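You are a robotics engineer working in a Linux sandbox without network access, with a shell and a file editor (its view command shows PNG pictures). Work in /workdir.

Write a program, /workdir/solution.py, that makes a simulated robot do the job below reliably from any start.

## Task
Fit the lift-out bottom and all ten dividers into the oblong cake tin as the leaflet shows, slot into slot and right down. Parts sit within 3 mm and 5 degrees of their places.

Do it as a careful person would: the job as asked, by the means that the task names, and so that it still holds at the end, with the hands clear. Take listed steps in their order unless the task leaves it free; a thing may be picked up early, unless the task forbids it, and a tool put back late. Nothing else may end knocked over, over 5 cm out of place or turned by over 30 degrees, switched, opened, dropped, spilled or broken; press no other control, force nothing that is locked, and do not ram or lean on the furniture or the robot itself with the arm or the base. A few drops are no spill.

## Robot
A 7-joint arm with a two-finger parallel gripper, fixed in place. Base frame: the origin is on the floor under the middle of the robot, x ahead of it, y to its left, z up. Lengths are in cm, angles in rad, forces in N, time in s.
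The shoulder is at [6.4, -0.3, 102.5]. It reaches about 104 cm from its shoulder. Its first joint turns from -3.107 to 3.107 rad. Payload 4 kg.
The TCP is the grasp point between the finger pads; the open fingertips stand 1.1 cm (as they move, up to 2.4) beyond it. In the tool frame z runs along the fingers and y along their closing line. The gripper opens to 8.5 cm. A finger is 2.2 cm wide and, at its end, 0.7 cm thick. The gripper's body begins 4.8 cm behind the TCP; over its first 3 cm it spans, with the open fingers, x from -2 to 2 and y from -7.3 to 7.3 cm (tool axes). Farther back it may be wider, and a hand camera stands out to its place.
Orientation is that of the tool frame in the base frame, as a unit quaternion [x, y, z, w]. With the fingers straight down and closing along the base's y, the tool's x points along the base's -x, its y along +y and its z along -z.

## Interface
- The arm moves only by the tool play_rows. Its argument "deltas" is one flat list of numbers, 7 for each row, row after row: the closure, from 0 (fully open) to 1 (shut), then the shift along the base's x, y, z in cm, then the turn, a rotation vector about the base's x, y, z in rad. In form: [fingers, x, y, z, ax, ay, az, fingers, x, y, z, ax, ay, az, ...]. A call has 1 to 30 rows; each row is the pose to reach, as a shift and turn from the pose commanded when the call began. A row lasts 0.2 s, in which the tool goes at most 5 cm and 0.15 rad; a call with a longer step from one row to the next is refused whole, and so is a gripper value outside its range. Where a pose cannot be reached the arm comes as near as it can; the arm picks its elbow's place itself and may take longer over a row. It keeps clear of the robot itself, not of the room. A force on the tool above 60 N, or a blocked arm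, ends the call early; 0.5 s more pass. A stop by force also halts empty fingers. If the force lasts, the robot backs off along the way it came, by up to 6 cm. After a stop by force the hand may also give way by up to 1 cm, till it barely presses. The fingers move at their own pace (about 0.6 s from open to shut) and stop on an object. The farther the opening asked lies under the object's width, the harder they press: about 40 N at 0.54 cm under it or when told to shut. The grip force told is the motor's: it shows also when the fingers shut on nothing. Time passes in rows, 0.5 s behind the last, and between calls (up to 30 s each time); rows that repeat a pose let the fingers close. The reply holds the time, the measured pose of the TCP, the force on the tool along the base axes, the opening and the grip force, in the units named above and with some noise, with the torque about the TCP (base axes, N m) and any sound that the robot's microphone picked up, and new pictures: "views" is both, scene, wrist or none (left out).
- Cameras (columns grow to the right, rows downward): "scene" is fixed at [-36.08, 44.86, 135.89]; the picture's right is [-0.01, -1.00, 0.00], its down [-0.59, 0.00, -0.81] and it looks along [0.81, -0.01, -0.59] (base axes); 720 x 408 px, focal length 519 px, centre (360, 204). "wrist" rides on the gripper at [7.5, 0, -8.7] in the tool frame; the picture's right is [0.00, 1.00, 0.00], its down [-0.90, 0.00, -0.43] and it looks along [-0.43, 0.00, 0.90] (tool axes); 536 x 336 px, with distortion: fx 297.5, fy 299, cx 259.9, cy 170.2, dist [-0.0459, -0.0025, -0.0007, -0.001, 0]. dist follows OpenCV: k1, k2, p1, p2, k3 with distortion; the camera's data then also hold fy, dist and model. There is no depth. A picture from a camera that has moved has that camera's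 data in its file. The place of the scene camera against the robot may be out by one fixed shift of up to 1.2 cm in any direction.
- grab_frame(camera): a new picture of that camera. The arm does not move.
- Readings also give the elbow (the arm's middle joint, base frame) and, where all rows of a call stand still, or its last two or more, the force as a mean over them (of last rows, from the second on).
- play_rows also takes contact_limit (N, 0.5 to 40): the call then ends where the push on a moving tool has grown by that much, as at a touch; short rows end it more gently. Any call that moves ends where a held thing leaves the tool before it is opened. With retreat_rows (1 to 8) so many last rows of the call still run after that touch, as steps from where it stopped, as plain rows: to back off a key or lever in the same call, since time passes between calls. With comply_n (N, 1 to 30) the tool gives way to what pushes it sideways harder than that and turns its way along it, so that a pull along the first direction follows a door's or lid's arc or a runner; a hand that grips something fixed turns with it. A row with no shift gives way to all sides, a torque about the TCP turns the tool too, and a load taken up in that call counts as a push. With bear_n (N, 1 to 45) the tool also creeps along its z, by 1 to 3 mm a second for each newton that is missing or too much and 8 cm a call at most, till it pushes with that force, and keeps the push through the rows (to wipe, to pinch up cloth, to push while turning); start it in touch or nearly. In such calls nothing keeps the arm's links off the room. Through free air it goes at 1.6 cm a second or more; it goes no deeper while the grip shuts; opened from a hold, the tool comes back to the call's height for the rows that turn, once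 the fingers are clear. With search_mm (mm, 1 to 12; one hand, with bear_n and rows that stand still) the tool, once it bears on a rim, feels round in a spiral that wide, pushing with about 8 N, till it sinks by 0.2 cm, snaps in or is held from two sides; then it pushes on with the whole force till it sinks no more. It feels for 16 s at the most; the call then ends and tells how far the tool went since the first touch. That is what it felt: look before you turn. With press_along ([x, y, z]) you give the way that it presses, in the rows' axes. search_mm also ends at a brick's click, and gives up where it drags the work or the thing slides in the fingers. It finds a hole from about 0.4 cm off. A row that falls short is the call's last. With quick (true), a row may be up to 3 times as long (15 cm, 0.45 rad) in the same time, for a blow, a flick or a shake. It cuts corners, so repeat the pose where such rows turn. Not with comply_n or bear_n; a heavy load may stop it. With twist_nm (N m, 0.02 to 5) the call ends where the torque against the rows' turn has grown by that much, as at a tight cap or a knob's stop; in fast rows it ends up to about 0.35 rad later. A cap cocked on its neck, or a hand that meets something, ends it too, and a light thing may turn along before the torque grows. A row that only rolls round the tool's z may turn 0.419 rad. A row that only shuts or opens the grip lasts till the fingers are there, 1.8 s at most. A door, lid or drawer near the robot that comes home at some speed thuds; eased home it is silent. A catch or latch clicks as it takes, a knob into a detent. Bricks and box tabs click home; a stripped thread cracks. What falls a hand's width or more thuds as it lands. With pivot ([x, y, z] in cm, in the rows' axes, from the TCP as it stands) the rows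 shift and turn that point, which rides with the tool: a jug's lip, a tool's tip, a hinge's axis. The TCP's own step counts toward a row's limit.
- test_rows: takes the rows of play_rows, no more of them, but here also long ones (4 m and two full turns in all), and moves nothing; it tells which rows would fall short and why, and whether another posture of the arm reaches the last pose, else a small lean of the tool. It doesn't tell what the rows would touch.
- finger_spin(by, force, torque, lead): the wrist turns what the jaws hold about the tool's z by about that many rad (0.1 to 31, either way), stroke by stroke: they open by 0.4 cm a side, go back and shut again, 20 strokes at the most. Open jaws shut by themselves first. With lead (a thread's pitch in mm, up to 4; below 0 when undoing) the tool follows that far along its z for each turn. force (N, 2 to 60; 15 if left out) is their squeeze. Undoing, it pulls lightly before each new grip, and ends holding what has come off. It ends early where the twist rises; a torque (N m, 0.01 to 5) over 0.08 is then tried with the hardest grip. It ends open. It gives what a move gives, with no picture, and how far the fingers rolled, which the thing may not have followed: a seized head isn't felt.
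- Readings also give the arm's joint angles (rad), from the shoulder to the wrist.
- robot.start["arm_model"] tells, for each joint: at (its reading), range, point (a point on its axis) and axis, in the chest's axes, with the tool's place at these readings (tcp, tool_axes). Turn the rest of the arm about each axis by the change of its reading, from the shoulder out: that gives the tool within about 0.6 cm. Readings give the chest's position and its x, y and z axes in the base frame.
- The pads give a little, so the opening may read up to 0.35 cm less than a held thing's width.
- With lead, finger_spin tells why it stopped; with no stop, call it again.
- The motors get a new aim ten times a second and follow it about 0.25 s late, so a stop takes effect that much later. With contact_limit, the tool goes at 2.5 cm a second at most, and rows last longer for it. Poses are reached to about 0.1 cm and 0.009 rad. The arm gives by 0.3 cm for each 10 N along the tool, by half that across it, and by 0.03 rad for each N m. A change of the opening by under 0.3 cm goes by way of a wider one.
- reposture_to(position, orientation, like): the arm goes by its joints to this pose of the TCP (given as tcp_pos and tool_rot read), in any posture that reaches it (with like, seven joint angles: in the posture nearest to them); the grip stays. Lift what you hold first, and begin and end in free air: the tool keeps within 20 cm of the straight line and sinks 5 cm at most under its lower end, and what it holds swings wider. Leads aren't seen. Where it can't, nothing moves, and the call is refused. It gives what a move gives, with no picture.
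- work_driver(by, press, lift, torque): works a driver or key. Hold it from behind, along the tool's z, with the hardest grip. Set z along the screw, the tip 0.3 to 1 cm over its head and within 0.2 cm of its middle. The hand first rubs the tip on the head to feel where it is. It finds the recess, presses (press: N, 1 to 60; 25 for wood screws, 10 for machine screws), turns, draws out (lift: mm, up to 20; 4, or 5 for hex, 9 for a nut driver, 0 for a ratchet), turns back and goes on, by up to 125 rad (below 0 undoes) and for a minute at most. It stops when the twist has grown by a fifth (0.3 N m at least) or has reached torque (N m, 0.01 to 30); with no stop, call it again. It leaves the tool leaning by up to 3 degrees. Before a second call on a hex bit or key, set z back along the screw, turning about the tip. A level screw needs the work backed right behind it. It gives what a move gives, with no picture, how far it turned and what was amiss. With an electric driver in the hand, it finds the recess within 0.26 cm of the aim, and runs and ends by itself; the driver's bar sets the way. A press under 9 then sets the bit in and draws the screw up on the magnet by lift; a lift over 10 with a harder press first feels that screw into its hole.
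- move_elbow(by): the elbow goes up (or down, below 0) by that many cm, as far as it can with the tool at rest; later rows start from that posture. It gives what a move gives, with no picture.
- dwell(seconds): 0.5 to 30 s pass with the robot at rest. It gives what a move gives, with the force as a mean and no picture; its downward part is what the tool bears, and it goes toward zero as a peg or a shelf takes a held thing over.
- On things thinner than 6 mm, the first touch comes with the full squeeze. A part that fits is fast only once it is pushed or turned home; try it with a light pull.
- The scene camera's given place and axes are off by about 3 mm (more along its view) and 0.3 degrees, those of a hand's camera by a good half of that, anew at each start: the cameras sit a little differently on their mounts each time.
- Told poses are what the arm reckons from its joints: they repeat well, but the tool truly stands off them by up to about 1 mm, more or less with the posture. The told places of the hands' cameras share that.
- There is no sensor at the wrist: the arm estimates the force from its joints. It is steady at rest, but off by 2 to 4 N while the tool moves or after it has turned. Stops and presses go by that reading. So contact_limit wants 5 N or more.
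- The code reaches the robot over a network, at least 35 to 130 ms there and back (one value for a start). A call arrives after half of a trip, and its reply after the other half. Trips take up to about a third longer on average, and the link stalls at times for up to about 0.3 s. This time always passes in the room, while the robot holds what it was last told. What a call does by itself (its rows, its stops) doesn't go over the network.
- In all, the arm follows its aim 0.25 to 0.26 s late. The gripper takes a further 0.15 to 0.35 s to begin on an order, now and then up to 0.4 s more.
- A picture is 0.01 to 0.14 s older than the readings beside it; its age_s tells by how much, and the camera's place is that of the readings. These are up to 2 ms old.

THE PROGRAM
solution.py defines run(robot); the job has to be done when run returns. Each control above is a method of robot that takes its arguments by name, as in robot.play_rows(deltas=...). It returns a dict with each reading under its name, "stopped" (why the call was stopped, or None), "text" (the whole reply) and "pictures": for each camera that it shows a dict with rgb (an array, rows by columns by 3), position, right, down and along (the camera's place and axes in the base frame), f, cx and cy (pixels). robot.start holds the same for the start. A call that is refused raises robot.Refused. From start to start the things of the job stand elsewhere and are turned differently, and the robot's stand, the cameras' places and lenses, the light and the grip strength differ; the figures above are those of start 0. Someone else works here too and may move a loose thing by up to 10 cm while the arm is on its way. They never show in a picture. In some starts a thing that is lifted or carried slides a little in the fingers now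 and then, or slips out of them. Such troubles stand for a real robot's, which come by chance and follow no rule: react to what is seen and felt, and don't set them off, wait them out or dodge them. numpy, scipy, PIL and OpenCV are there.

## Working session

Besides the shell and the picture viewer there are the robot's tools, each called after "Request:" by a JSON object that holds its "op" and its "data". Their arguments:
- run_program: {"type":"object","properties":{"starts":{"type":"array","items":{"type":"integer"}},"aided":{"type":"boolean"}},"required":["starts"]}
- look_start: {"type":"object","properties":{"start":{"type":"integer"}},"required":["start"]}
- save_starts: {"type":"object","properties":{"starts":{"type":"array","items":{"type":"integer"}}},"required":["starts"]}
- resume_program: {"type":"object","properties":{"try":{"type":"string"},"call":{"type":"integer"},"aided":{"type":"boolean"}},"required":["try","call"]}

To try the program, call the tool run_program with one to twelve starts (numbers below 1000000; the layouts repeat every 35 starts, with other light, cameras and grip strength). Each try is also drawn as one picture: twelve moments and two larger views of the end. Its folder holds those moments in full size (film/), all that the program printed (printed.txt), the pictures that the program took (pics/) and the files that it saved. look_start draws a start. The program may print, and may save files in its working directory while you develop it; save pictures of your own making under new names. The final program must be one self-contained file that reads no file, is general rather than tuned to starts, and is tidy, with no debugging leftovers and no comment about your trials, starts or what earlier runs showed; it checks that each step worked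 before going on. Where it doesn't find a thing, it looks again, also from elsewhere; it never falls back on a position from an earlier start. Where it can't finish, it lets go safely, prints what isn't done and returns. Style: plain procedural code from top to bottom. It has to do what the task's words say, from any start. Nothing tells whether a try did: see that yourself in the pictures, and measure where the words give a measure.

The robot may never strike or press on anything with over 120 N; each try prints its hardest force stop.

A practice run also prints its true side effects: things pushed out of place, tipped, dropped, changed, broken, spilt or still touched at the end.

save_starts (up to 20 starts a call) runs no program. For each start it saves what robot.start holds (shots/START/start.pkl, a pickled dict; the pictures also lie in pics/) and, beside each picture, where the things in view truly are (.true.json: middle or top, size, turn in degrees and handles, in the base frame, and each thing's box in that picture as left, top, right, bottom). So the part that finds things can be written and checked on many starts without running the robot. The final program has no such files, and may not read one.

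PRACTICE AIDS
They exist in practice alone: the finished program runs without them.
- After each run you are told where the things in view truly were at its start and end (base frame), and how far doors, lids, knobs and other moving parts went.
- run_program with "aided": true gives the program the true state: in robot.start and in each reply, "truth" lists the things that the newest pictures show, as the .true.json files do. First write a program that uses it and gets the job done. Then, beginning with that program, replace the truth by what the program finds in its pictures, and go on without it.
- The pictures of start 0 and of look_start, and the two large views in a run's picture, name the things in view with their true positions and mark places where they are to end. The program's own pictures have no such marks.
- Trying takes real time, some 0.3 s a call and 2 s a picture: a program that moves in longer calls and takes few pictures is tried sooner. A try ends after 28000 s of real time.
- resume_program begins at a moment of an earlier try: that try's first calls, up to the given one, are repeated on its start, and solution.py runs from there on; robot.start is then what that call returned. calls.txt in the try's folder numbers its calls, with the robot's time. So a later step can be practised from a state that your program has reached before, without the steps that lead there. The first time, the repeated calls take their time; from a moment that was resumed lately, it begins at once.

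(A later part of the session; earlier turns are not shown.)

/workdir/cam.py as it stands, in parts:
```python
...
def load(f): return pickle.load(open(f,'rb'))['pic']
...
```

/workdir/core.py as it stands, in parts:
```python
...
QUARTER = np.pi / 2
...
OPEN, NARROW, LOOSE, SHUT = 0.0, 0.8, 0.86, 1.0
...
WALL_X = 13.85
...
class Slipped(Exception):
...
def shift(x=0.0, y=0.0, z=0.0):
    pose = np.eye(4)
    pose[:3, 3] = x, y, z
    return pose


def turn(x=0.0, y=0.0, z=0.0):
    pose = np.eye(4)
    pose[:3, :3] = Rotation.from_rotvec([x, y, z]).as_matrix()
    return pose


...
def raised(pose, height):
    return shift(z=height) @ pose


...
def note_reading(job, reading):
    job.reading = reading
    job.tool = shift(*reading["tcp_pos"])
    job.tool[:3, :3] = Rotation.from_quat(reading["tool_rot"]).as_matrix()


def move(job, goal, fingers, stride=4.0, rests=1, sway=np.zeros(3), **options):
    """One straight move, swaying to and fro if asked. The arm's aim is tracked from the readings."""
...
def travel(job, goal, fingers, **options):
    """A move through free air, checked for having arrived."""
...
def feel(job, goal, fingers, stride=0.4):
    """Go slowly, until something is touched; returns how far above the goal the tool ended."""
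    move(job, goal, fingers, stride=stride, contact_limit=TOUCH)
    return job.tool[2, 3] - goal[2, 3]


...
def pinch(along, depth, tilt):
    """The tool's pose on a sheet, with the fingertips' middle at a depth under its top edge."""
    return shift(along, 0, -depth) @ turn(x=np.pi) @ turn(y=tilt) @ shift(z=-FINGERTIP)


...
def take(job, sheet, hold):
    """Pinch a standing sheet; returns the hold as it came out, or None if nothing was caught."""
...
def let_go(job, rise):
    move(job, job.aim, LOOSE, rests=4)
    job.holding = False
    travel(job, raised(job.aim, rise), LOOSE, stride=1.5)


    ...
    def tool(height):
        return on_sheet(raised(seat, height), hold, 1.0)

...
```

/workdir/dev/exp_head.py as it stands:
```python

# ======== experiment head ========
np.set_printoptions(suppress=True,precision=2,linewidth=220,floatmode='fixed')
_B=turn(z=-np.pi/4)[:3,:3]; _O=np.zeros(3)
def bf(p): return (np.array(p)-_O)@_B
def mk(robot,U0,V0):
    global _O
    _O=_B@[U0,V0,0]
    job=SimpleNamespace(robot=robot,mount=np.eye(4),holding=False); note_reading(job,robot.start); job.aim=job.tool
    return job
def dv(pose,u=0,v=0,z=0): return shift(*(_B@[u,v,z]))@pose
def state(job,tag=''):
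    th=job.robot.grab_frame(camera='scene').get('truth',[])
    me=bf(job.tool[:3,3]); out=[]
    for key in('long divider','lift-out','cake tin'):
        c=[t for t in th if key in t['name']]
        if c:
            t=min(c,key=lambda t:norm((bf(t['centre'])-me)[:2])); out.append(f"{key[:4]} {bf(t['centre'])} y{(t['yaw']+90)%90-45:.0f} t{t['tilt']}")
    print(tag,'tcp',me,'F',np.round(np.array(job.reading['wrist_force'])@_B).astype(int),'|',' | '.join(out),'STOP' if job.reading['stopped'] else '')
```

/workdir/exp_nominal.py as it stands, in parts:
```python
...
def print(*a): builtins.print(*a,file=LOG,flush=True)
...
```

```bash
cd /workdir && ls runs | tail -3 && cat runs/014_start0/printed.txt | cut -c1-200
```

```text
013_start27
013_start9
014_start0
top tcp [-3.07  4.58 86.59] F [-2  1 -2] | long [-3.03  4.54 84.20] y0 t0 | lift [-3.10  8.43 77.40] y0 t0 | cake [-3.10  8.29 76.40] y0 t0 
2.9 tcp [-3.14  4.54 81.98] F [-1  1  0] | long [-3.17  4.54 79.60] y0 t0 | lift [-3.10  8.43 77.40] y0 t0 | cake [-3.10  8.29 76.40] y0 t0 
2.85 tcp [-3.23  4.54 81.94] F [2 1 0] | long [-3.31  4.54 79.50] y0 t0 | lift [-3.10  8.43 77.40] y0 t0 | cake [-3.10  8.29 76.40] y0 t0 
2.80 tcp [-3.26  4.53 81.94] F [2 1 0] | long [-3.31  4.54 79.50] y0 t0 | lift [-3.10  8.43 77.40] y0 t0 | cake [-3.10  8.29 76.40] y0 t0 
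2.75 tcp [-3.10  4.52 81.85] F [1 1 0] | long [-3.17  4.54 79.40] y0 t0 | lift [-3.10  8.43 77.40] y0 t0 | cake [-3.10  8.29 76.40] y0 t0 
2.70 tcp [-2.87  4.58 81.82] F [ 0  1 -1] | long [-2.89  4.54 79.40] y0 t0 | lift [-3.10  8.43 77.40] y0 t0 | cake [-3.10  8.29 76.40] y0 t0 
2.65 tcp [-2.87  4.58 81.80] F [ 0  1 -1] | long [-2.89  4.54 79.40] y0 t0 | lift [-3.10  8.43 77.40] y0 t0 | cake [-3.10  8.29 76.40] y0 t0 
2.60 tcp [-3.10  4.47 81.67] F [ 0  1 -1] | long [-3.17  4.54 79.20] y0 t0 | lift [-3.10  8.43 77.40] y0 t0 | cake [-3.10  8.29 76.40] y0 t0 
2.55 tcp [-3.33  4.47 81.66] F [0 1 0] | long [-3.38  4.47 79.20] y0 t0 | lift [-3.10  8.43 77.40] y0 t0 | cake [-3.10  8.29 76.40] y0 t0 
2.50 tcp [-3.32  4.49 81.56] F [0 0 1] | long [-3.38  4.47 79.10] y0 t0 | lift [-3.10  8.43 77.40] y0 t0 | cake [-3.10  8.29 76.40] y0 t0 
2.45 tcp [-3.12  4.56 81.51] F [-1 -1  0] | long [-3.17  4.54 79.10] y0 t0 | lift [-3.10  8.43 77.40] y0 t0 | cake [-3.10  8.29 76.40] y0 t0 
2.40 tcp [-2.84  4.56 81.50] F [ 0 -1 -1] | long [-2.89  4.54 79.10] y0 t0 | lift [-3.10  8.43 77.40] y0 t0 | cake [-3.10  8.29 76.40] y0 t0 
2.35 tcp [-2.84  4.56 81.48] F [-1 -1 -1] | long [-2.89  4.54 79.10] y0 t0 | lift [-3.10  8.43 77.40] y0 t0 | cake [-3.10  8.29 76.40] y0 t0 
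2.30 tcp [-3.14  4.47 81.35] F [-2  0  0] | long [-3.17  4.54 78.90] y0 t0 | lift [-3.24  8.43 77.40] y0 t0 | cake [-3.10  8.29 76.40] y0 t0 
2.25 tcp [-3.31  4.56 81.30] F [-1  0  0] | long [-3.31  4.54 78.90] y0 t0 | lift [-3.24  8.43 77.40] y0 t0 | cake [-3.10  8.29 76.40] y0 t0 
2.20 tcp [-3.31  4.56 81.32] F [-1  0  0] | long [-3.31  4.54 78.90] y0 t0 | lift [-3.24  8.43 77.40] y0 t0 | cake [-3.10  8.29 76.40] y0 t0 
2.15 tcp [-3.11  4.56 81.26] F [-1  0  0] | long [-3.17  4.54 78.80] y0 t0 | lift [-3.24  8.43 77.40] y0 t0 | cake [-3.10  8.29 76.40] y0 t0 
2.10 tcp [-2.83  4.54 81.20] F [-1  0  0] | long [-2.89  4.54 78.80] y0 t0 | lift [-3.24  8.43 77.40] y0 t0 | cake [-3.10  8.29 76.40] y0 t0 
2.05 tcp [-2.84  4.54 81.16] F [0 0 0] | long [-2.89  4.54 78.70] y0 t0 | lift [-3.24  8.43 77.40] y0 t0 | cake [-3.10  8.29 76.40] y0 t0 
2.00 tcp [-2.93  4.60 81.09] F [1 1 1] | long [-2.96  4.61 78.70] y0 t0 | lift [-3.24  8.43 77.40] y0 t0 | cake [-3.10  8.29 76.40] y0 t0 
1.95 tcp [-2.95  4.60 81.11] F [3 1 1] | long [-2.96  4.61 78.70] y0 t0 | lift [-3.24  8.43 77.40] y0 t0 | cake [-3.10  8.29 76.40] y0 t0 
1.90 tcp [-2.95  4.61 81.08] F [3 0 1] | long [-2.96  4.61 78.70] y0 t0 | lift [-3.24  8.43 77.40] y0 t0 | cake [-3.10  8.29 76.40] y0 t0 
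1.85 tcp [-2.95  4.61 81.07] F [1 0 2] | long [-2.96  4.61 78.60] y0 t0 | lift [-3.24  8.43 77.40] y0 t0 | cake [-3.10  8.29 76.40] y0 t0 
1.80 tcp [-2.88  4.52 80.99] F [-2  0  1] | long [-2.89  4.54 78.50] y0 t0 | lift [-3.24  8.43 77.40] y0 t0 | cake [-3.10  8.29 76.40] y0 t0 
1.75 tcp [-2.83  4.52 80.96] F [-2  0  1] | long [-2.89  4.54 78.50] y0 t1 | lift [-3.24  8.43 77.40] y0 t0 | cake [-3.10  8.29 76.40] y0 t0 
1.70 tcp [-3.12  4.48 80.77] F [-1  1  0] | long [-3.17  4.54 78.30] y0 t0 | lift [-3.24  8.43 77.40] y0 t0 | cake [-3.10  8.29 76.40] y0 t0 
1.65 tcp [-3.18  4.56 80.81] F [2 0 1] | long [-3.17  4.54 78.40] y0 t0 | lift [-3.24  8.43 77.40] y0 t0 | cake [-3.10  8.29 76.40] y0 t0 
1.60 tcp [-3.18  4.58 80.75] F [2 0 2] | long [-3.24  4.61 78.30] y0 t0 | lift [-3.24  8.43 77.40] y0 t0 | cake [-3.10  8.29 76.40] y0 t0 
1.55 tcp [-3.13  4.50 80.64] F [-1  1  0] | long [-3.17  4.54 78.20] y0 t0 | lift [-3.24  8.43 77.40] y0 t0 | cake [-3.10  8.29 76.40] y0 t0 
1.50 tcp [-2.92  4.50 80.59] F [-2  0  1] | long [-2.96  4.47 78.20] y0 t0 | lift [-3.10  8.43 77.40] y0 t0 | cake [-3.10  8.29 76.40] y0 t0 
1.45 tcp [-2.91  4.52 80.60] F [-3  0  0] | long [-3.03  4.54 78.20] y0 t0 | lift [-3.10  8.43 77.40] y0 t0 | cake [-3.10  8.29 76.40] y0 t0 
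1.40 tcp [-3.04  4.55 80.45] F [0 0 1] | long [-3.03  4.54 78.00] y0 t0 | lift [-3.10  8.43 77.40] y0 t0 | cake [-3.10  8.29 76.40] y0 t0 
end tcp [-3.08  4.58 79.13] F [0 0 1] | long [-3.10  4.61 76.70] y0 t0 | lift [-3.10  8.43 77.40] y0 t0 | cake [-3.10  8.29 76.40] y0 t0 
up tcp [-3.07  4.55 79.69] F [1 1 0] | long [-3.17  4.54 77.30] y0 t0 | lift [-3.10  8.43 77.40] y0 t0 | cake [-3.10  8.29 76.40] y0 t0 
up tcp [-3.09  4.54 80.39] F [ 0  0 -1] | long [-3.10  4.47 78.00] y0 t0 | lift [-3.10  8.43 77.40] y0 t0 | cake [-3.10  8.29 76.40] y0 t0 
up tcp [-3.14  4.56 81.08] F [ 0  0 -2] | long [-3.17  4.54 78.60] y0 t0 | lift [-3.10  8.43 77.40] y0 t0 | cake [-3.10  8.29 76.40] y0 t0 
up tcp [-3.11  4.55 81.83] F [ 0 -1 -1] | long [-3.17  4.54 79.40] y0 t0 | lift [-3.10  8.43 77.40] y0 t0 | cake [-3.10  8.29 76.40] y0 t0 
up tcp [-3.10  4.52 82.55] F [ 0  0 -1] | long [-3.17  4.54 80.10] y0 t0 | lift [-3.10  8.43 77.40] y0 t0 | cake [-3.10  8.29 76.40] y0 t0 
```

```bash
cd /workdir
cat > dev/e1.py <<'EOF'
import pickle
def snap(job,name):
    r=job.robot.grab_frame(camera='wrist'); pickle.dump(dict(pic=r['pictures']['wrist'],tool=job.tool,truth=r.get('truth')),open(name+'.pkl','wb'))
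def run(robot):
    job=mk(robot,-8,61.5); top=job.tool.copy()
    snap(job,'h0')
    move(job,dv(top,z=-3.0),SHUT,rests=3); snap(job,'h1')
    move(job,top,SHUT,rests=3)
    move(job,dv(top,u=-7),SHUT,rests=3); snap(job,'h2')
    move(job,dv(top,v=-12),SHUT,rests=3); snap(job,'h3')
EOF
cat core.py dev/exp_head.py dev/e1.py > solution.py; cat mont.py
```

```text
import sys,pickle,cv2,numpy as np
# mont.py out scale cols files...
out,sc,cols=sys.argv[1],float(sys.argv[2]),int(sys.argv[3])
ims=[]
for f in sys.argv[4:]:
    im=pickle.load(open(f,'rb'))['pic']['rgb'][...,::-1] if f.endswith('.pkl') else cv2.imread(f)
    im=cv2.resize(im,None,fx=sc,fy=sc,interpolation=cv2.INTER_CUBIC if sc>=1 else cv2.INTER_AREA)
    if ims and im.shape!=ims[0].shape: im=cv2.resize(im,ims[0].shape[1::-1],interpolation=cv2.INTER_AREA)
    cv2.putText(im,f.split('/')[-1],(4,14),0,0.5,(0,255,255),1)
    ims.append(im)
while len(ims)%cols: ims.append(ims[0]*0)
cv2.imwrite(out,np.vstack([np.hstack(ims[i:i+cols]) for i in range(0,len(ims),cols)]))
```

Request:
{"op": "resume_program", "data": {"try": "013_start0", "call": 77}}

```text
start 0: the program ran to its end; ended at 182 s after 8 calls; force stops 0; side effects: long divider is still touched; picture: runs/015_start0/film.png
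truly, at the start (base frame, cm): lift-out bottom middle [28.6, 44.2, 77.1], turned -45.0 degrees; long divider middle [16.8, 70.2, 76.2], turned 45.0 degrees; long divider middle [19.7, 67.2, 76.2], turned 45.0 degrees; long divider middle [22.7, 64.3, 76.2], turned 45.0 degrees; short divider middle [44.9, 23.0, 76.2], turned -45.0 degrees; short divider middle [48.1, 26.2, 76.2], turned -45.0 degrees; short divider middle [51.3, 29.3, 76.2], turned -45.0 degrees; short divider middle [54.4, 32.5, 76.2], turned -45.0 degrees; short divider middle [57.6, 35.7, 76.2], turned -45.0 degrees; short divider middle [60.8, 38.9, 76.2], turned -45.0 degrees; short divider middle [64.0, 42.1, 76.2], turned -45.0 degrees; divider board middle [37.8, 49.1, 74.3], turned -45.0 degrees; oblong cake tin middle [41.6, 57.1, 76.4], turned -45.0 degrees
truly, at the end (base frame, cm): lift-out bottom middle [41.6, 57.3, 77.4], turned -45.0 degrees; long divider middle [30.4, 46.1, 84.2], turned 135.0 degrees; long divider middle [41.5, 57.3, 76.7], turned 135.0 degrees; long divider middle [44.4, 60.1, 76.7], turned 135.0 degrees; short divider middle [44.9, 23.0, 76.2], turned -45.0 degrees; short divider middle [48.1, 26.2, 76.2], turned -45.0 degrees; short divider middle [51.3, 29.3, 76.2], turned -45.0 degrees; short divider middle [54.4, 32.5, 76.2], turned -45.0 degrees; short divider middle [57.6, 35.7, 76.2], turned -45.0 degrees; short divider middle [60.8, 38.9, 76.2], turned -45.0 degrees; short divider middle [64.0, 42.1, 76.2], turned -45.0 degrees; divider board middle [37.8, 49.1, 74.3], turned -45.0 degrees; oblong cake tin middle [41.5, 57.2, 76.4], turned -45.0 degrees; leaflet middle [54.5, 79.0, 86.3], turned -38.0 degrees; green t-shirt middle [3.3, 79.6, 76.0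], its own corners (two of the hem, then the upper outer ends) [[1.6, 84.3, 73.6], [2.8, 78.2, 76.1], [3.3, 92.2, 73.6], [-4.7, 75.9, 73.5]], the middle of its top edge [15.8, 80.8, 73.7], 20% lying open
```

```bash
cd /workdir/runs/015_start0 && python3 ../../mont.py /tmp/m.png 1.7 2 h0.pkl h1.pkl h2.pkl h3.pkl
```

```text
(no output)
```

View /tmp/m.png

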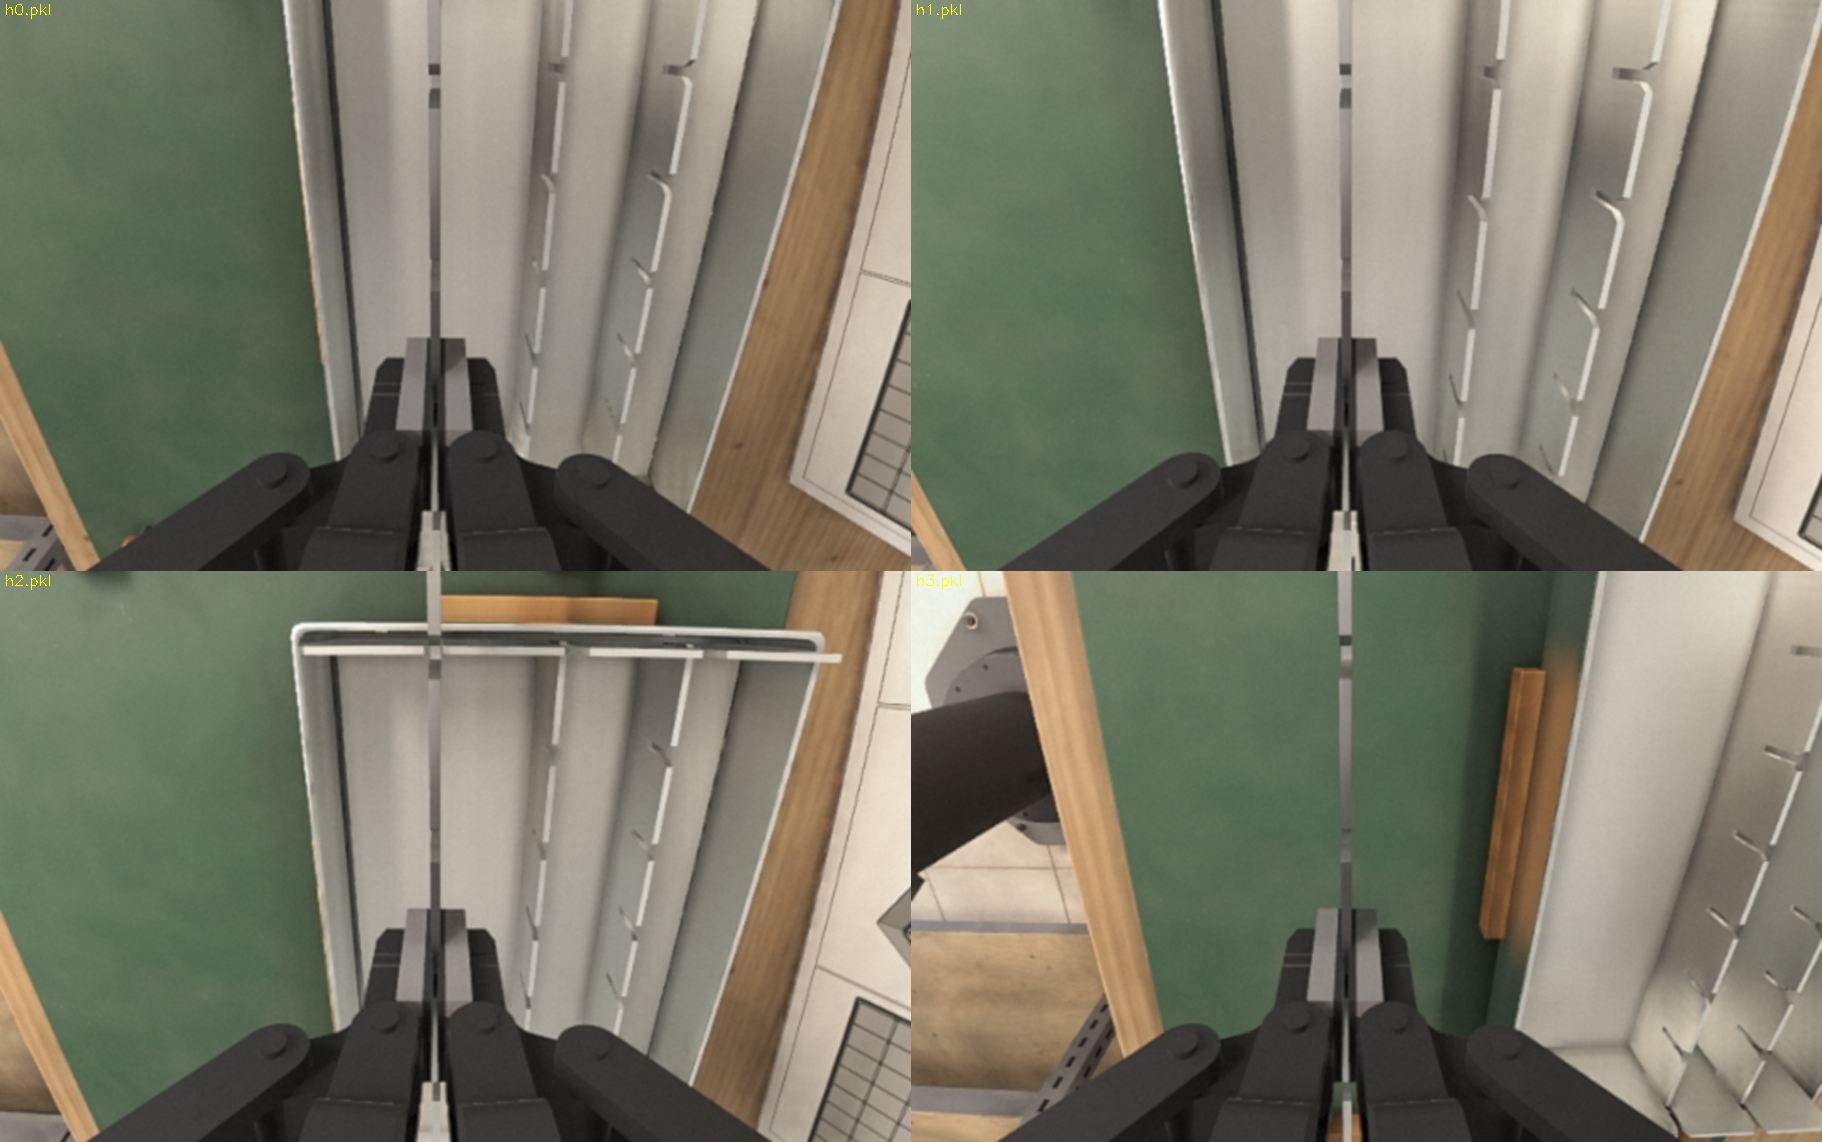

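```bash
cd /workdir && cut -c1-170 runs/013_start10/log.txt | sed -n 1,62p
```

```text
STAND 2 56.5
  board [-0.94 -0.29 73.00 -0.00] 0.53
    . 2 11.6 [ -3.63  11.27 109.28] e [0.05 0.05 0.00] [ 3 -3  1] F [ 2 -1 -1] op 8.52 
    . 3 13.9 [ -3.12  10.34 100.22] e [ 0.02 -0.08  0.02] [ 6 -2  2] F [ 4 -2 -1] op 8.52 
  locate 76 [-2.92  8.28 78.52  0.14] score 0.73 agree 0.75
    . 4 16.2 [-2.95  8.24 83.89] e [-0.02 -0.04  0.07] [4 0 1] F [ 2  0 -3] op 0.0 
    . 5 21.2 [-2.91  8.30 76.98] e [0.02 0.02 2.16] [-5 -2 -6] F [ 0 -1  2] op 0.0 stopped in row 22: the force on the tool changed b
    . 6 23.0 [-2.98  8.21 86.79] e [-0.06 -0.07 -0.03] [-1 -2  3] F [-1 -1  1] op 0.0 
  press 0.16 call 6
    . 7 26.6 [-2.91  8.29 97.72] e [0.01 0.01 0.04] [ 4 -5  5] F [ 0 -1  2] op 8.52 
    . 8 30.2 [-2.90  8.32 97.69] e [0.02 0.04 0.01] [ 2 -5 -6] F [ 0 -1  2] op 8.52 
    . 9 33.8 [-2.93  8.26 97.68] e [-0.00 -0.01  0.00] [-2 -5 -3] F [ 1 -1  2] op 8.52 
TIN [-2.88  8.11 78.68  0.06] agree 0.88 mount [-0.15 -0.05 -0.12 -0.33 -0.05 -0.00]
    . 10 37.4 [ -2.84  -2.20 110.05] e [ 0.03 -0.01 -0.03] [ 2 -1  2] F [ 0 -1  3] op 8.52 
    . 11 40.6 [ -2.84 -10.19  94.12] e [0.02 0.00 0.04] [ 2 -1  6] F [0 0 4] op 8.52 
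  locate 80 [ -2.90 -10.18  80.08   0.02] score 0.95 agree 0.90
    . 12 42.4 [ 10.92 -10.36  85.14] e [-0.03 -0.04 -0.04] [-5  3 -2] F [-1  0  3] op 1.73 
    . 13 45.6 [ 10.98 -10.32  79.16] e [ 0.03 -0.00 -0.02] [ 5 -1 -1] F [ 1 -1 -2] op 1.73 
    . 14 47.9 [ 10.96 -10.33  79.16] e [ 0.01 -0.02 -0.02] [ 5 -1  1] F [-1 -1  0] op 0.2 
  take [ 10.95 -10.17  80.08   0.02] [-0.00  0.02  0.00] call 14 ff 14.7
    . 15 50.5 [ 10.95 -10.33  87.64] e [ 0.01 -0.01 -0.02] [-2 -5  1] F [ 1  0 -3] op 0.2 
    . 16 53.8 [11.24  7.63 88.02] e [0.02 0.07 0.00] [2 2 0] F [ 0 -3 -5] op 0.36 
    . 17 54.7 [11.24  7.62 88.04] e [0.02 0.05 0.02] [ 2  2 -2] F [ 1 -3 -6] op 0.36 
    . 18 57.1 [11.22  7.54 85.74] e [-0.01 -0.02  0.02] [ 1  5 -1] F [0 2 0] op 0.2 
    . 19 58.1 [11.24  7.52 85.61] e [-0.00 -0.03 -0.01] [-7 -5 -3] F [ 0 -3 -4] op 0.32 
    . 20 59.5 [11.25  7.78 84.84] e [ 0.02 -0.10 -0.00] [0 2 0] F [-1  3 -4] op 0.36 
    . 21 60.9 [10.63  7.90 84.40] e [-0.05 -0.02 -0.05] [2 0 3] F [ 1  0 -3] op 0.36 
    . 22 62.2 [10.75  8.00 84.26] e [-0.03  0.02  1.30] [ 10 -10   5] F [ 0 -1 -1] op 0.36 stopped in row 4: the force on the tool changed by
    . 23 63.8 [11.09  7.44 87.93] e [-0.13 -0.12 -0.09] [-10   3   0] F [-1 -2 -2] op 0.43 
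  bottom lowered False call 23
    . 24 64.8 [11.24  7.54 87.99] e [ 0.02 -0.02 -0.03] [ 1  5 -1] F [-2 -1 -4] op 0.43 
    . 25 67.2 [11.22  7.59 85.75] e [-0.01  0.02  0.03] [-3  0 -4] F [ 0  0 -1] op 0.29 
    . 26 68.2 [11.24  7.60 85.67] e [0.01 0.04 0.05] [ 3 -2 -9] F [ 1  0 -2] op 0.36 
    . 27 69.6 [11.21  7.82 84.87] e [-0.02 -0.05  0.03] [ 1  0 -6] F [-1  0 -6] op 0.36 
    . 28 71.0 [10.69  7.94 84.47] e [0.01 0.01 0.02] [ 0 -1 -4] F [ 0  0 -5] op 0.36 
    . 29 72.4 [10.74  7.92 84.27] e [-0.03 -0.06  1.31] [11 -7 -1] F [ 1 -1  0] op 0.36 stopped in row 4: the force on the tool changed by
    . 30 74.0 [11.09  7.57 87.98] e [-0.13  0.01 -0.04] [-14  -5   1] F [ 0 -2 -2] op 0.43 
  bottom lowered False call 30
    . 31 77.4 [ 11.00 -10.35  87.67] e [ 0.06 -0.03  0.01] [ 0 -1 -4] F [1 1 0] op 0.2 
    . 32 80.7 [ 11.00 -10.24  83.49] e [0.05 0.08 4.33] [ 0 10 -5] F [ 0  1 -3] op 0.2 stopped in row 14: the force on the tool changed b
    . 33 82.7 [ 10.93 -10.30  83.48] e [-0.07 -0.06 -0.01] [ 1 -9  0] F [-1  2 -2] op 1.2 
    . 34 84.5 [ 10.90 -10.28  89.50] e [-0.05 -0.00  0.02] [ 0 -3 -3] F [ 1 -1 -2] op 1.2 
    . 35 87.1 [-2.91  8.85 93.68] e [-0.02 -0.05  0.00] [-4 -5 -1] F [-1  1  0] op 8.52 
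  locate 48 None score 0.03 agree 0.09
    . 36 88.7 [-2.90  8.90 97.68] e [-0.02 -0.01  0.00] [-1  3  1] F [ 1 -2  0] op 8.52 
  locate 48 None score 0.09 agree 0.44
    . 37 90.9 [ -2.86  -2.22 110.14] e [ 0.01 -0.03  0.06] [-1  3  1] F [-1  1 -1] op 8.52 
    . 38 94.0 [-3.27 -8.61 94.06] e [-0.01 -0.02 -0.02] [4 0 1] F [-1  0 -2] op 8.52 
  locate 80 None score 0.52 agree 0.50
    . 39 96.2 [ -2.88 -10.21 110.10] e [-0.02 -0.01  0.02] [ 0 -4  4] F [ 0  0 -1] op 8.52 
    . 40 99.3 [-3.28 -8.59 94.03] e [-0.02  0.00 -0.05] [ 2 -1 -3] F [ 0 -1 -3] op 8.52 
  locate 80 None score 0.52 agree 0.47
    . 41 101.7 [ -2.84  -6.20 116.08] e [ 0.02 -0.01  0.00] [-2 -4  1] F [ 2  1 -1] op 8.52 
    . 42 105.0 [-3.26 -8.56 94.08] e [0.00 0.04 0.00] [ 3  1 -1] F [ 1  1 -1] op 8.52 
  locate 80 None score 0.52 agree 0.47
    . 43 107.3 [ -2.83  -2.21 110.06] e [ 0.03 -0.01 -0.02] [-6  2  4] F [-1 -1 -2] op 8.52 
    . 44 110.4 [-3.22 -8.59 94.13] e [0.05 0.01 0.05] [-4  6 -3] F [ 1  0 -1] op 8.52 
  locate 80 None score 0.51 agree 0.49
    . 45 112.6 [ -2.87 -10.19 110.04] e [-0.01  0.00 -0.04] [ 6 -2  6] F [ 0  0 -3] op 8.52 
    . 46 115.5 [-3.26 -8.59 94.10] e [0.00 0.01 0.02] [ 2 -1 -8] F [ 0 -1 -1] op 8.52 
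  locate 80 None score 0.52 agree 0.50
    . 47 117.9 [ -2.86  -6.20 116.10] e [ 0.01 -0.01  0.02] [-2 -4  2] F [ 1  0 -2] op 8.52 
```

View /workdir/runs/013_start10/film.png

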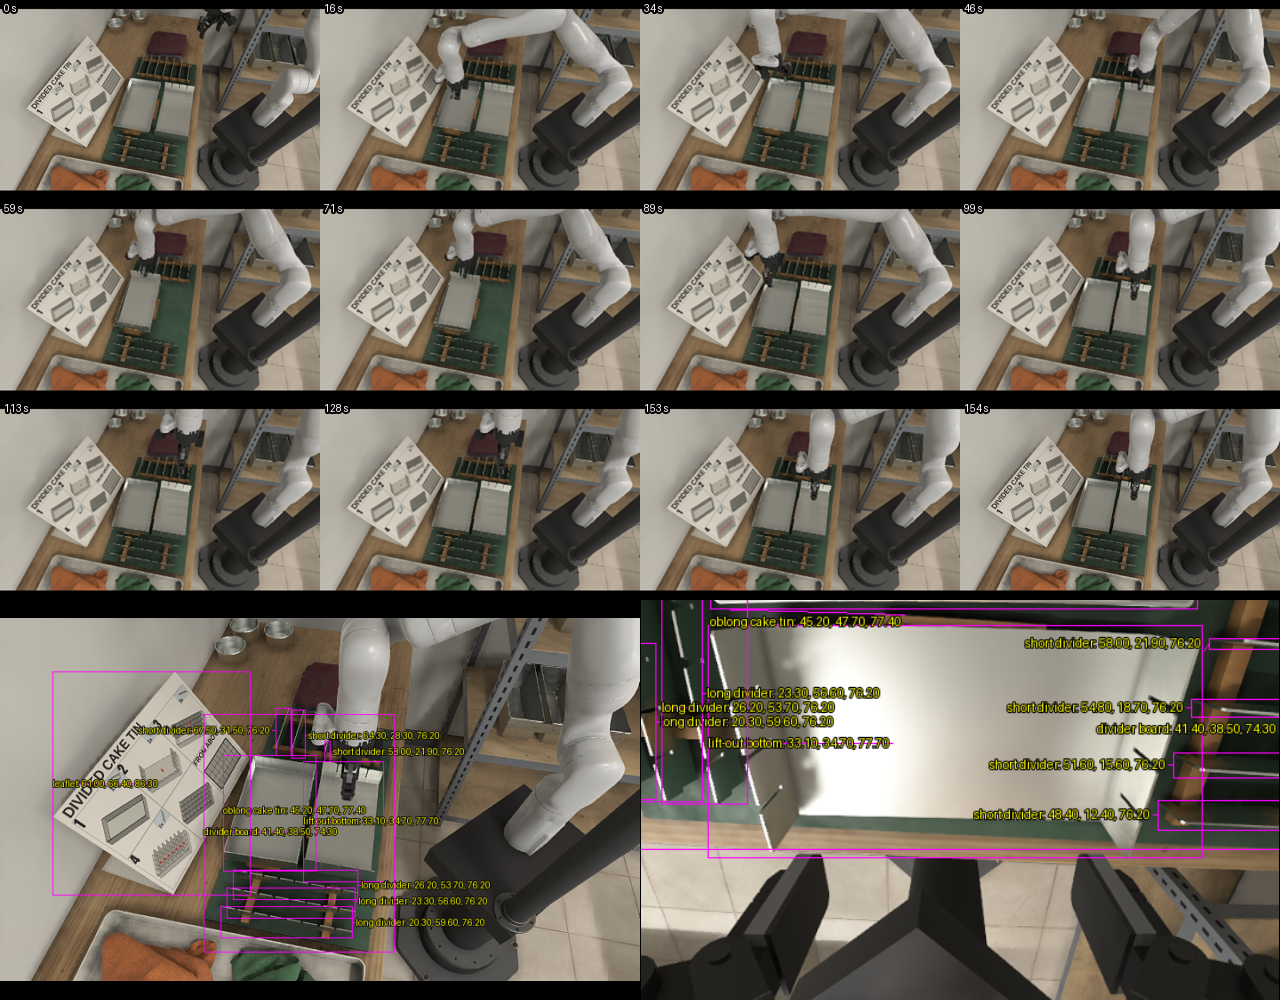

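```bash
cd /workdir && cat > dev/e1.py <<'EOF'
def st(job,tag):
    th=job.robot.grab_frame(camera='scene').get('truth',[])
    t=[t for t in th if 'lift-out' in t['name']][0]; r=job.reading
    print(tag,'tcp',bf(job.tool[:3,3]),'F',np.round(np.array(r['wrist_force'])@_B,1),'T',np.array(r['wrist_torque'])@_B,'op',r['opening'],r['finger_force'],'|',bf(t['centre']),t['yaw'],t['tilt'],'STOP' if r['stopped'] else '')
    return t
def run(robot):
    job=mk(robot,2,56.5)
    for depth in (3.3,3.7,4.3,5.0):
        t=st(job,'--- %.1f'%depth)
        wall=shift(*t['centre'])@shift(z=2.98)@turn(z=np.radians(t['yaw']))@shift(WALL_X)@turn(z=QUARTER)
        hold=take(job,wall,pinch(0,depth,0.06)); st(job,'took')
        for h in (1.5,3,5,8.5):
            travel(job,raised(wall,h)@hold,SHUT,stride=1.0,rests=3); st(job,'h %.1f'%h)
        note_reading(job,robot.dwell(seconds=5)); st(job,'dwell')
        travel(job,raised(wall,2)@hold,SHUT,stride=1.0); feel(job,wall@hold,SHUT); st(job,'down')
        let_go(job,7)
EOF
cat core.py dev/exp_head.py dev/e1.py > solution.py
```

```text
(no output)
```

Request:
{"op": "resume_program", "data": {"try": "013_start10", "call": 11, "aided": true}}

```text
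start 10: the program ran to its end; ended at 153 s after 81 calls; force stops 0; side effects: none; picture: runs/016_start10/film.png
truly, at the start (base frame, cm): lift-out bottom middle [32.2, 33.6, 77.1], turned -45.0 degrees; long divider middle [20.3, 59.6, 76.2], turned 45.0 degrees; long divider middle [23.3, 56.6, 76.2], turned 45.0 degrees; long divider middle [26.2, 53.7, 76.2], turned 45.0 degrees; short divider middle [48.4, 12.4, 76.2], turned -45.0 degrees; short divider middle [51.6, 15.6, 76.2], turned -45.0 degrees; short divider middle [54.8, 18.7, 76.2], turned -45.0 degrees; short divider middle [58.0, 21.9, 76.2], turned -45.0 degrees; short divider middle [61.2, 25.1, 76.2], turned -45.0 degrees; short divider middle [64.3, 28.3, 76.2], turned -45.0 degrees; short divider middle [67.5, 31.5, 76.2], turned -45.0 degrees; divider board middle [41.4, 38.5, 74.3], turned -45.0 degrees
truly, at the end (base frame, cm): lift-out bottom middle [32.4, 33.5, 77.1], turned -45.0 degrees; long divider middle [20.3, 59.6, 76.2], turned 45.0 degrees; long divider middle [23.3, 56.6, 76.2], turned 45.0 degrees; long divider middle [26.2, 53.7, 76.2], turned 45.0 degrees; short divider middle [48.4, 12.4, 76.2], turned -45.0 degrees; short divider middle [51.6, 15.6, 76.2], turned -45.0 degrees; short divider middle [54.8, 18.7, 76.2], turned -45.0 degrees; short divider middle [58.0, 21.9, 76.2], turned -45.0 degrees; short divider middle [61.2, 25.1, 76.2], turned -45.0 degrees; short divider middle [64.3, 28.3, 76.2], turned -45.0 degrees; short divider middle [67.5, 31.5, 76.2], turned -45.0 degrees; divider board middle [41.4, 38.5, 74.3], turned -45.0 degrees; oblong cake tin middle [45.1, 46.5, 76.4], turned -45.0 degrees; folded maroon t-shirt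 middle [74.8, 7.9, 76.1], turned -44.0 degrees; folded grey t-shirt middle [75.1, 8.8, 74.0], turned -46.0 degrees

h 3.0 tcp [ 10.92 -10.14  81.82] F [ 1.70  0.60 -3.80] T [-0.11 -0.14 -0.30] op 0.2 14.8 | [-2.85 -9.97 80.00] -45.0 1 
h 5.0 tcp [ 10.85 -10.09  83.82] F [ 0.80  1.60 -3.50] T [-0.24 -0.31 -0.21] op 0.2 14.4 | [-2.92 -9.76 81.90] -46.0 1 
h 8.5 tcp [ 10.81 -10.13  87.31] F [ 1.50  0.90 -4.40] T [-0.08 -0.20 -0.23] op 0.2 15.0 | [-2.99 -9.97 85.50] -45.0 0 
dwell tcp [ 10.85 -10.12  87.32] F [ 1.00  0.30 -3.10] T [-0.09 -0.26 -0.12] op 0.2 14.7 | [-2.99 -9.97 85.50] -45.0 0 
down tcp [ 10.85 -10.11  78.85] F [ 0.60 -1.20 -3.50] T [ 0.40 -0.01 -0.03] op 0.2 14.8 | [-2.99 -9.97 77.10] -45.0 0 
--- 4.3 tcp [ 10.84 -10.13  85.81] F [ 0.40  0.60 -1.70] T [-0.14 -0.00 -0.07] op 1.2 0.1 | [-2.92 -9.90 77.10] -45.0 0 
took tcp [ 10.90 -10.06  78.15] F [-2.60 -0.60  2.20] T [-0.12 -0.02 -0.09] op 0.2 14.4 | [-2.92 -9.90 77.10] -45.0 0 
h 1.5 tcp [ 10.95 -10.07  79.57] F [-2.50 -0.00 -3.40] T [-0.08 -0.68  0.02] op 0.2 14.2 | [-2.78 -9.90 78.30] -45.0 1 
h 3.0 tcp [ 10.97 -10.04  81.19] F [-0.50  0.10 -3.60] T [-0.04 -0.35 -0.20] op 0.2 14.5 | [-2.85 -9.83 80.00] -45.0 1 
h 5.0 tcp [ 10.93 -10.14  83.14] F [-1.30 -0.80 -3.80] T [-0.01 -0.34  0.00] op 0.2 14.7 | [-2.92 -9.90 81.90] -45.0 1 
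h 8.5 tcp [ 10.95 -10.02  86.61] F [-1.60  0.50 -3.20] T [-0.18 -0.46 -0.24] op 0.2 14.6 | [-2.85 -9.83 85.40] -45.0 1 
dwell tcp [ 10.95 -10.02  86.61] F [-2.00 -0.70 -2.60] T [-0.09 -0.63 -0.17] op 0.2 15.0 | [-2.85 -9.83 85.40] -45.0 1 
down tcp [ 10.91 -10.13  78.19] F [-1.50  1.50  0.90] T [-0.61 -0.14  0.09] op 0.2 14.8 | [-2.85 -9.83 77.10] -45.0 0 
--- 5.0 tcp [ 10.92 -10.06  85.16] F [-1.60  0.30 -0.50] T [-0.07 -0.23 -0.27] op 1.2 0.2 | [-2.85 -9.83 77.10] -45.0 0 
took tcp [ 11.00 -10.00  77.50] F [0.80 1.60 1.70] T [-0.29  0.21 -0.05] op 0.2 14.4 | [-2.78 -9.90 77.10] -45.0 0 
h 1.5 tcp [10.99 -9.98 78.98] F [ 0.30  1.70 -3.40] T [-0.21 -0.38  0.00] op 0.2 15.0 | [-2.78 -9.90 78.40] -45.0 1 
h 3.0 tcp [11.02 -9.97 80.43] F [ 0.80  1.10 -3.30] T [-0.16 -0.18 -0.23] op 0.2 14.7 | [-2.78 -9.90 79.80] -45.0 1 
h 5.0 tcp [ 11.02 -10.01  82.50] F [ 2.70  0.60 -2.60] T [-0.21  0.01 -0.13] op 0.2 14.2 | [-2.78 -9.90 81.90] -45.0 1 
h 8.5 tcp [11.00 -9.97 85.99] F [-0.70  1.80 -3.90] T [-0.21 -0.43 -0.24] op 0.2 14.6 | [-2.78 -9.90 85.40] -45.0 1 
dwell tcp [11.00 -9.98 85.99] F [-0.10  2.50 -3.80] T [-0.26 -0.32 -0.26] op 0.2 14.8 | [-2.78 -9.90 85.40] -45.0 1 
down tcp [ 10.93 -10.04  77.52] F [ 2.70 -0.10 -2.30] T [0.10 0.38 0.22] op 0.2 14.3 | [-2.85 -9.97 77.10] -45.0 0
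```

```bash
cd /workdir && head -13 runs/016_start10/printed.txt | cut -c1-170; python3 - <<'EOF'
import pickle,glob
for s in (0,5,10):
    d=pickle.load(open(f'shots/{s}/start.pkl','rb')); print({k:v for k,v in d.items() if k not in('pictures','arm_model','text','truth')}.keys()); break
EOF
grep -h -o 'ff [0-9.]*' runs/013*/log.txt | sort | uniq -c | awk '{print $3}' | tr '\n' ' '
```

```text
--- 3.3 tcp [ -2.85 -10.18  94.11] F [0.50 0.20 3.60] T [0.21 0.15 0.02] op 8.52 0.1 | [-2.99 -9.97 77.10] -45.0 0 
took tcp [ 10.82 -10.15  79.13] F [-0.10 -1.80  0.20] T [0.59 0.06 0.06] op 0.2 14.5 | [-2.99 -9.97 77.10] -45.0 0 
h 1.5 tcp [ 10.95 -10.07  80.64] F [ 0.70 -2.80 -4.20] T [ 0.60 -0.28 -0.13] op 0.2 14.4 | [-2.85 -9.83 78.30] -45.0 1 
h 3.0 tcp [ 10.81 -10.16  82.13] F [-0.20 -1.10 -4.10] T [ 0.42 -0.40 -0.05] op 0.2 15.2 | [-2.99 -9.97 79.90] -45.0 1 
h 5.0 tcp [ 10.86 -10.16  84.13] F [ 0.70 -0.70 -5.50] T [ 0.46 -0.32 -0.29] op 0.2 14.8 | [-2.99 -9.97 81.90] -45.0 1 
h 8.5 tcp [ 10.86 -10.11  87.59] F [ 0.10 -1.60 -4.40] T [ 0.40 -0.45 -0.17] op 0.2 14.3 | [-2.92 -9.90 85.30] -45.0 1 
dwell tcp [ 10.86 -10.11  87.59] F [ 0.70 -1.70 -4.20] T [ 0.45 -0.42 -0.11] op 0.2 15.0 | [-2.92 -9.90 85.30] -45.0 1 
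down tcp [ 10.84 -10.13  79.79] F [-1.30  0.60 -1.90] T [-0.09 -0.46 -0.02] op 0.2 14.5 | [-2.99 -9.97 77.10] -45.0 0 STOP
--- 3.7 tcp [ 10.83 -10.09  86.80] F [-2.10  1.60  0.20] T [-0.18 -0.28 -0.24] op 1.2 0.0 | [-2.99 -9.97 77.10] -45.0 0 
took tcp [ 10.81 -10.14  78.80] F [1.60 0.90 2.80] T [-0.23  0.21 -0.07] op 0.2 15.1 | [-2.99 -9.97 77.10] -45.0 0 
h 1.5 tcp [ 10.96 -10.09  80.24] F [ 3.70  0.80 -3.90] T [-0.13 -0.05 -0.01] op 0.2 15.0 | [-2.78 -9.90 78.30] -45.0 1 
h 3.0 tcp [ 10.92 -10.14  81.82] F [ 1.70  0.60 -3.80] T [-0.11 -0.14 -0.30] op 0.2 14.8 | [-2.85 -9.97 80.00] -45.0 1 
h 5.0 tcp [ 10.85 -10.09  83.82] F [ 0.80  1.60 -3.50] T [-0.24 -0.31 -0.21] op 0.2 14.4 | [-2.92 -9.76 81.90] -46.0 1 
dict_keys(['stopped', 't', 'tcp_pos', 'tool_rot', 'wrist_force', 'wrist_torque', 'opening', 'finger_force', 'joint angles', 'elbow', 'chest position', 'chest axes'])
14.7 21.8 22.1 22.2 22.4 22.6 26.0 26.2 26.4 26.5 26.6 26.7 26.8 26.9 27.0 27.1 27.2 27.3 27.4 27.7 32.6 33.1 33.2 33.3 33.4 33.6 33.7 33.9 34.0 34.1 34.2 34.5 
```

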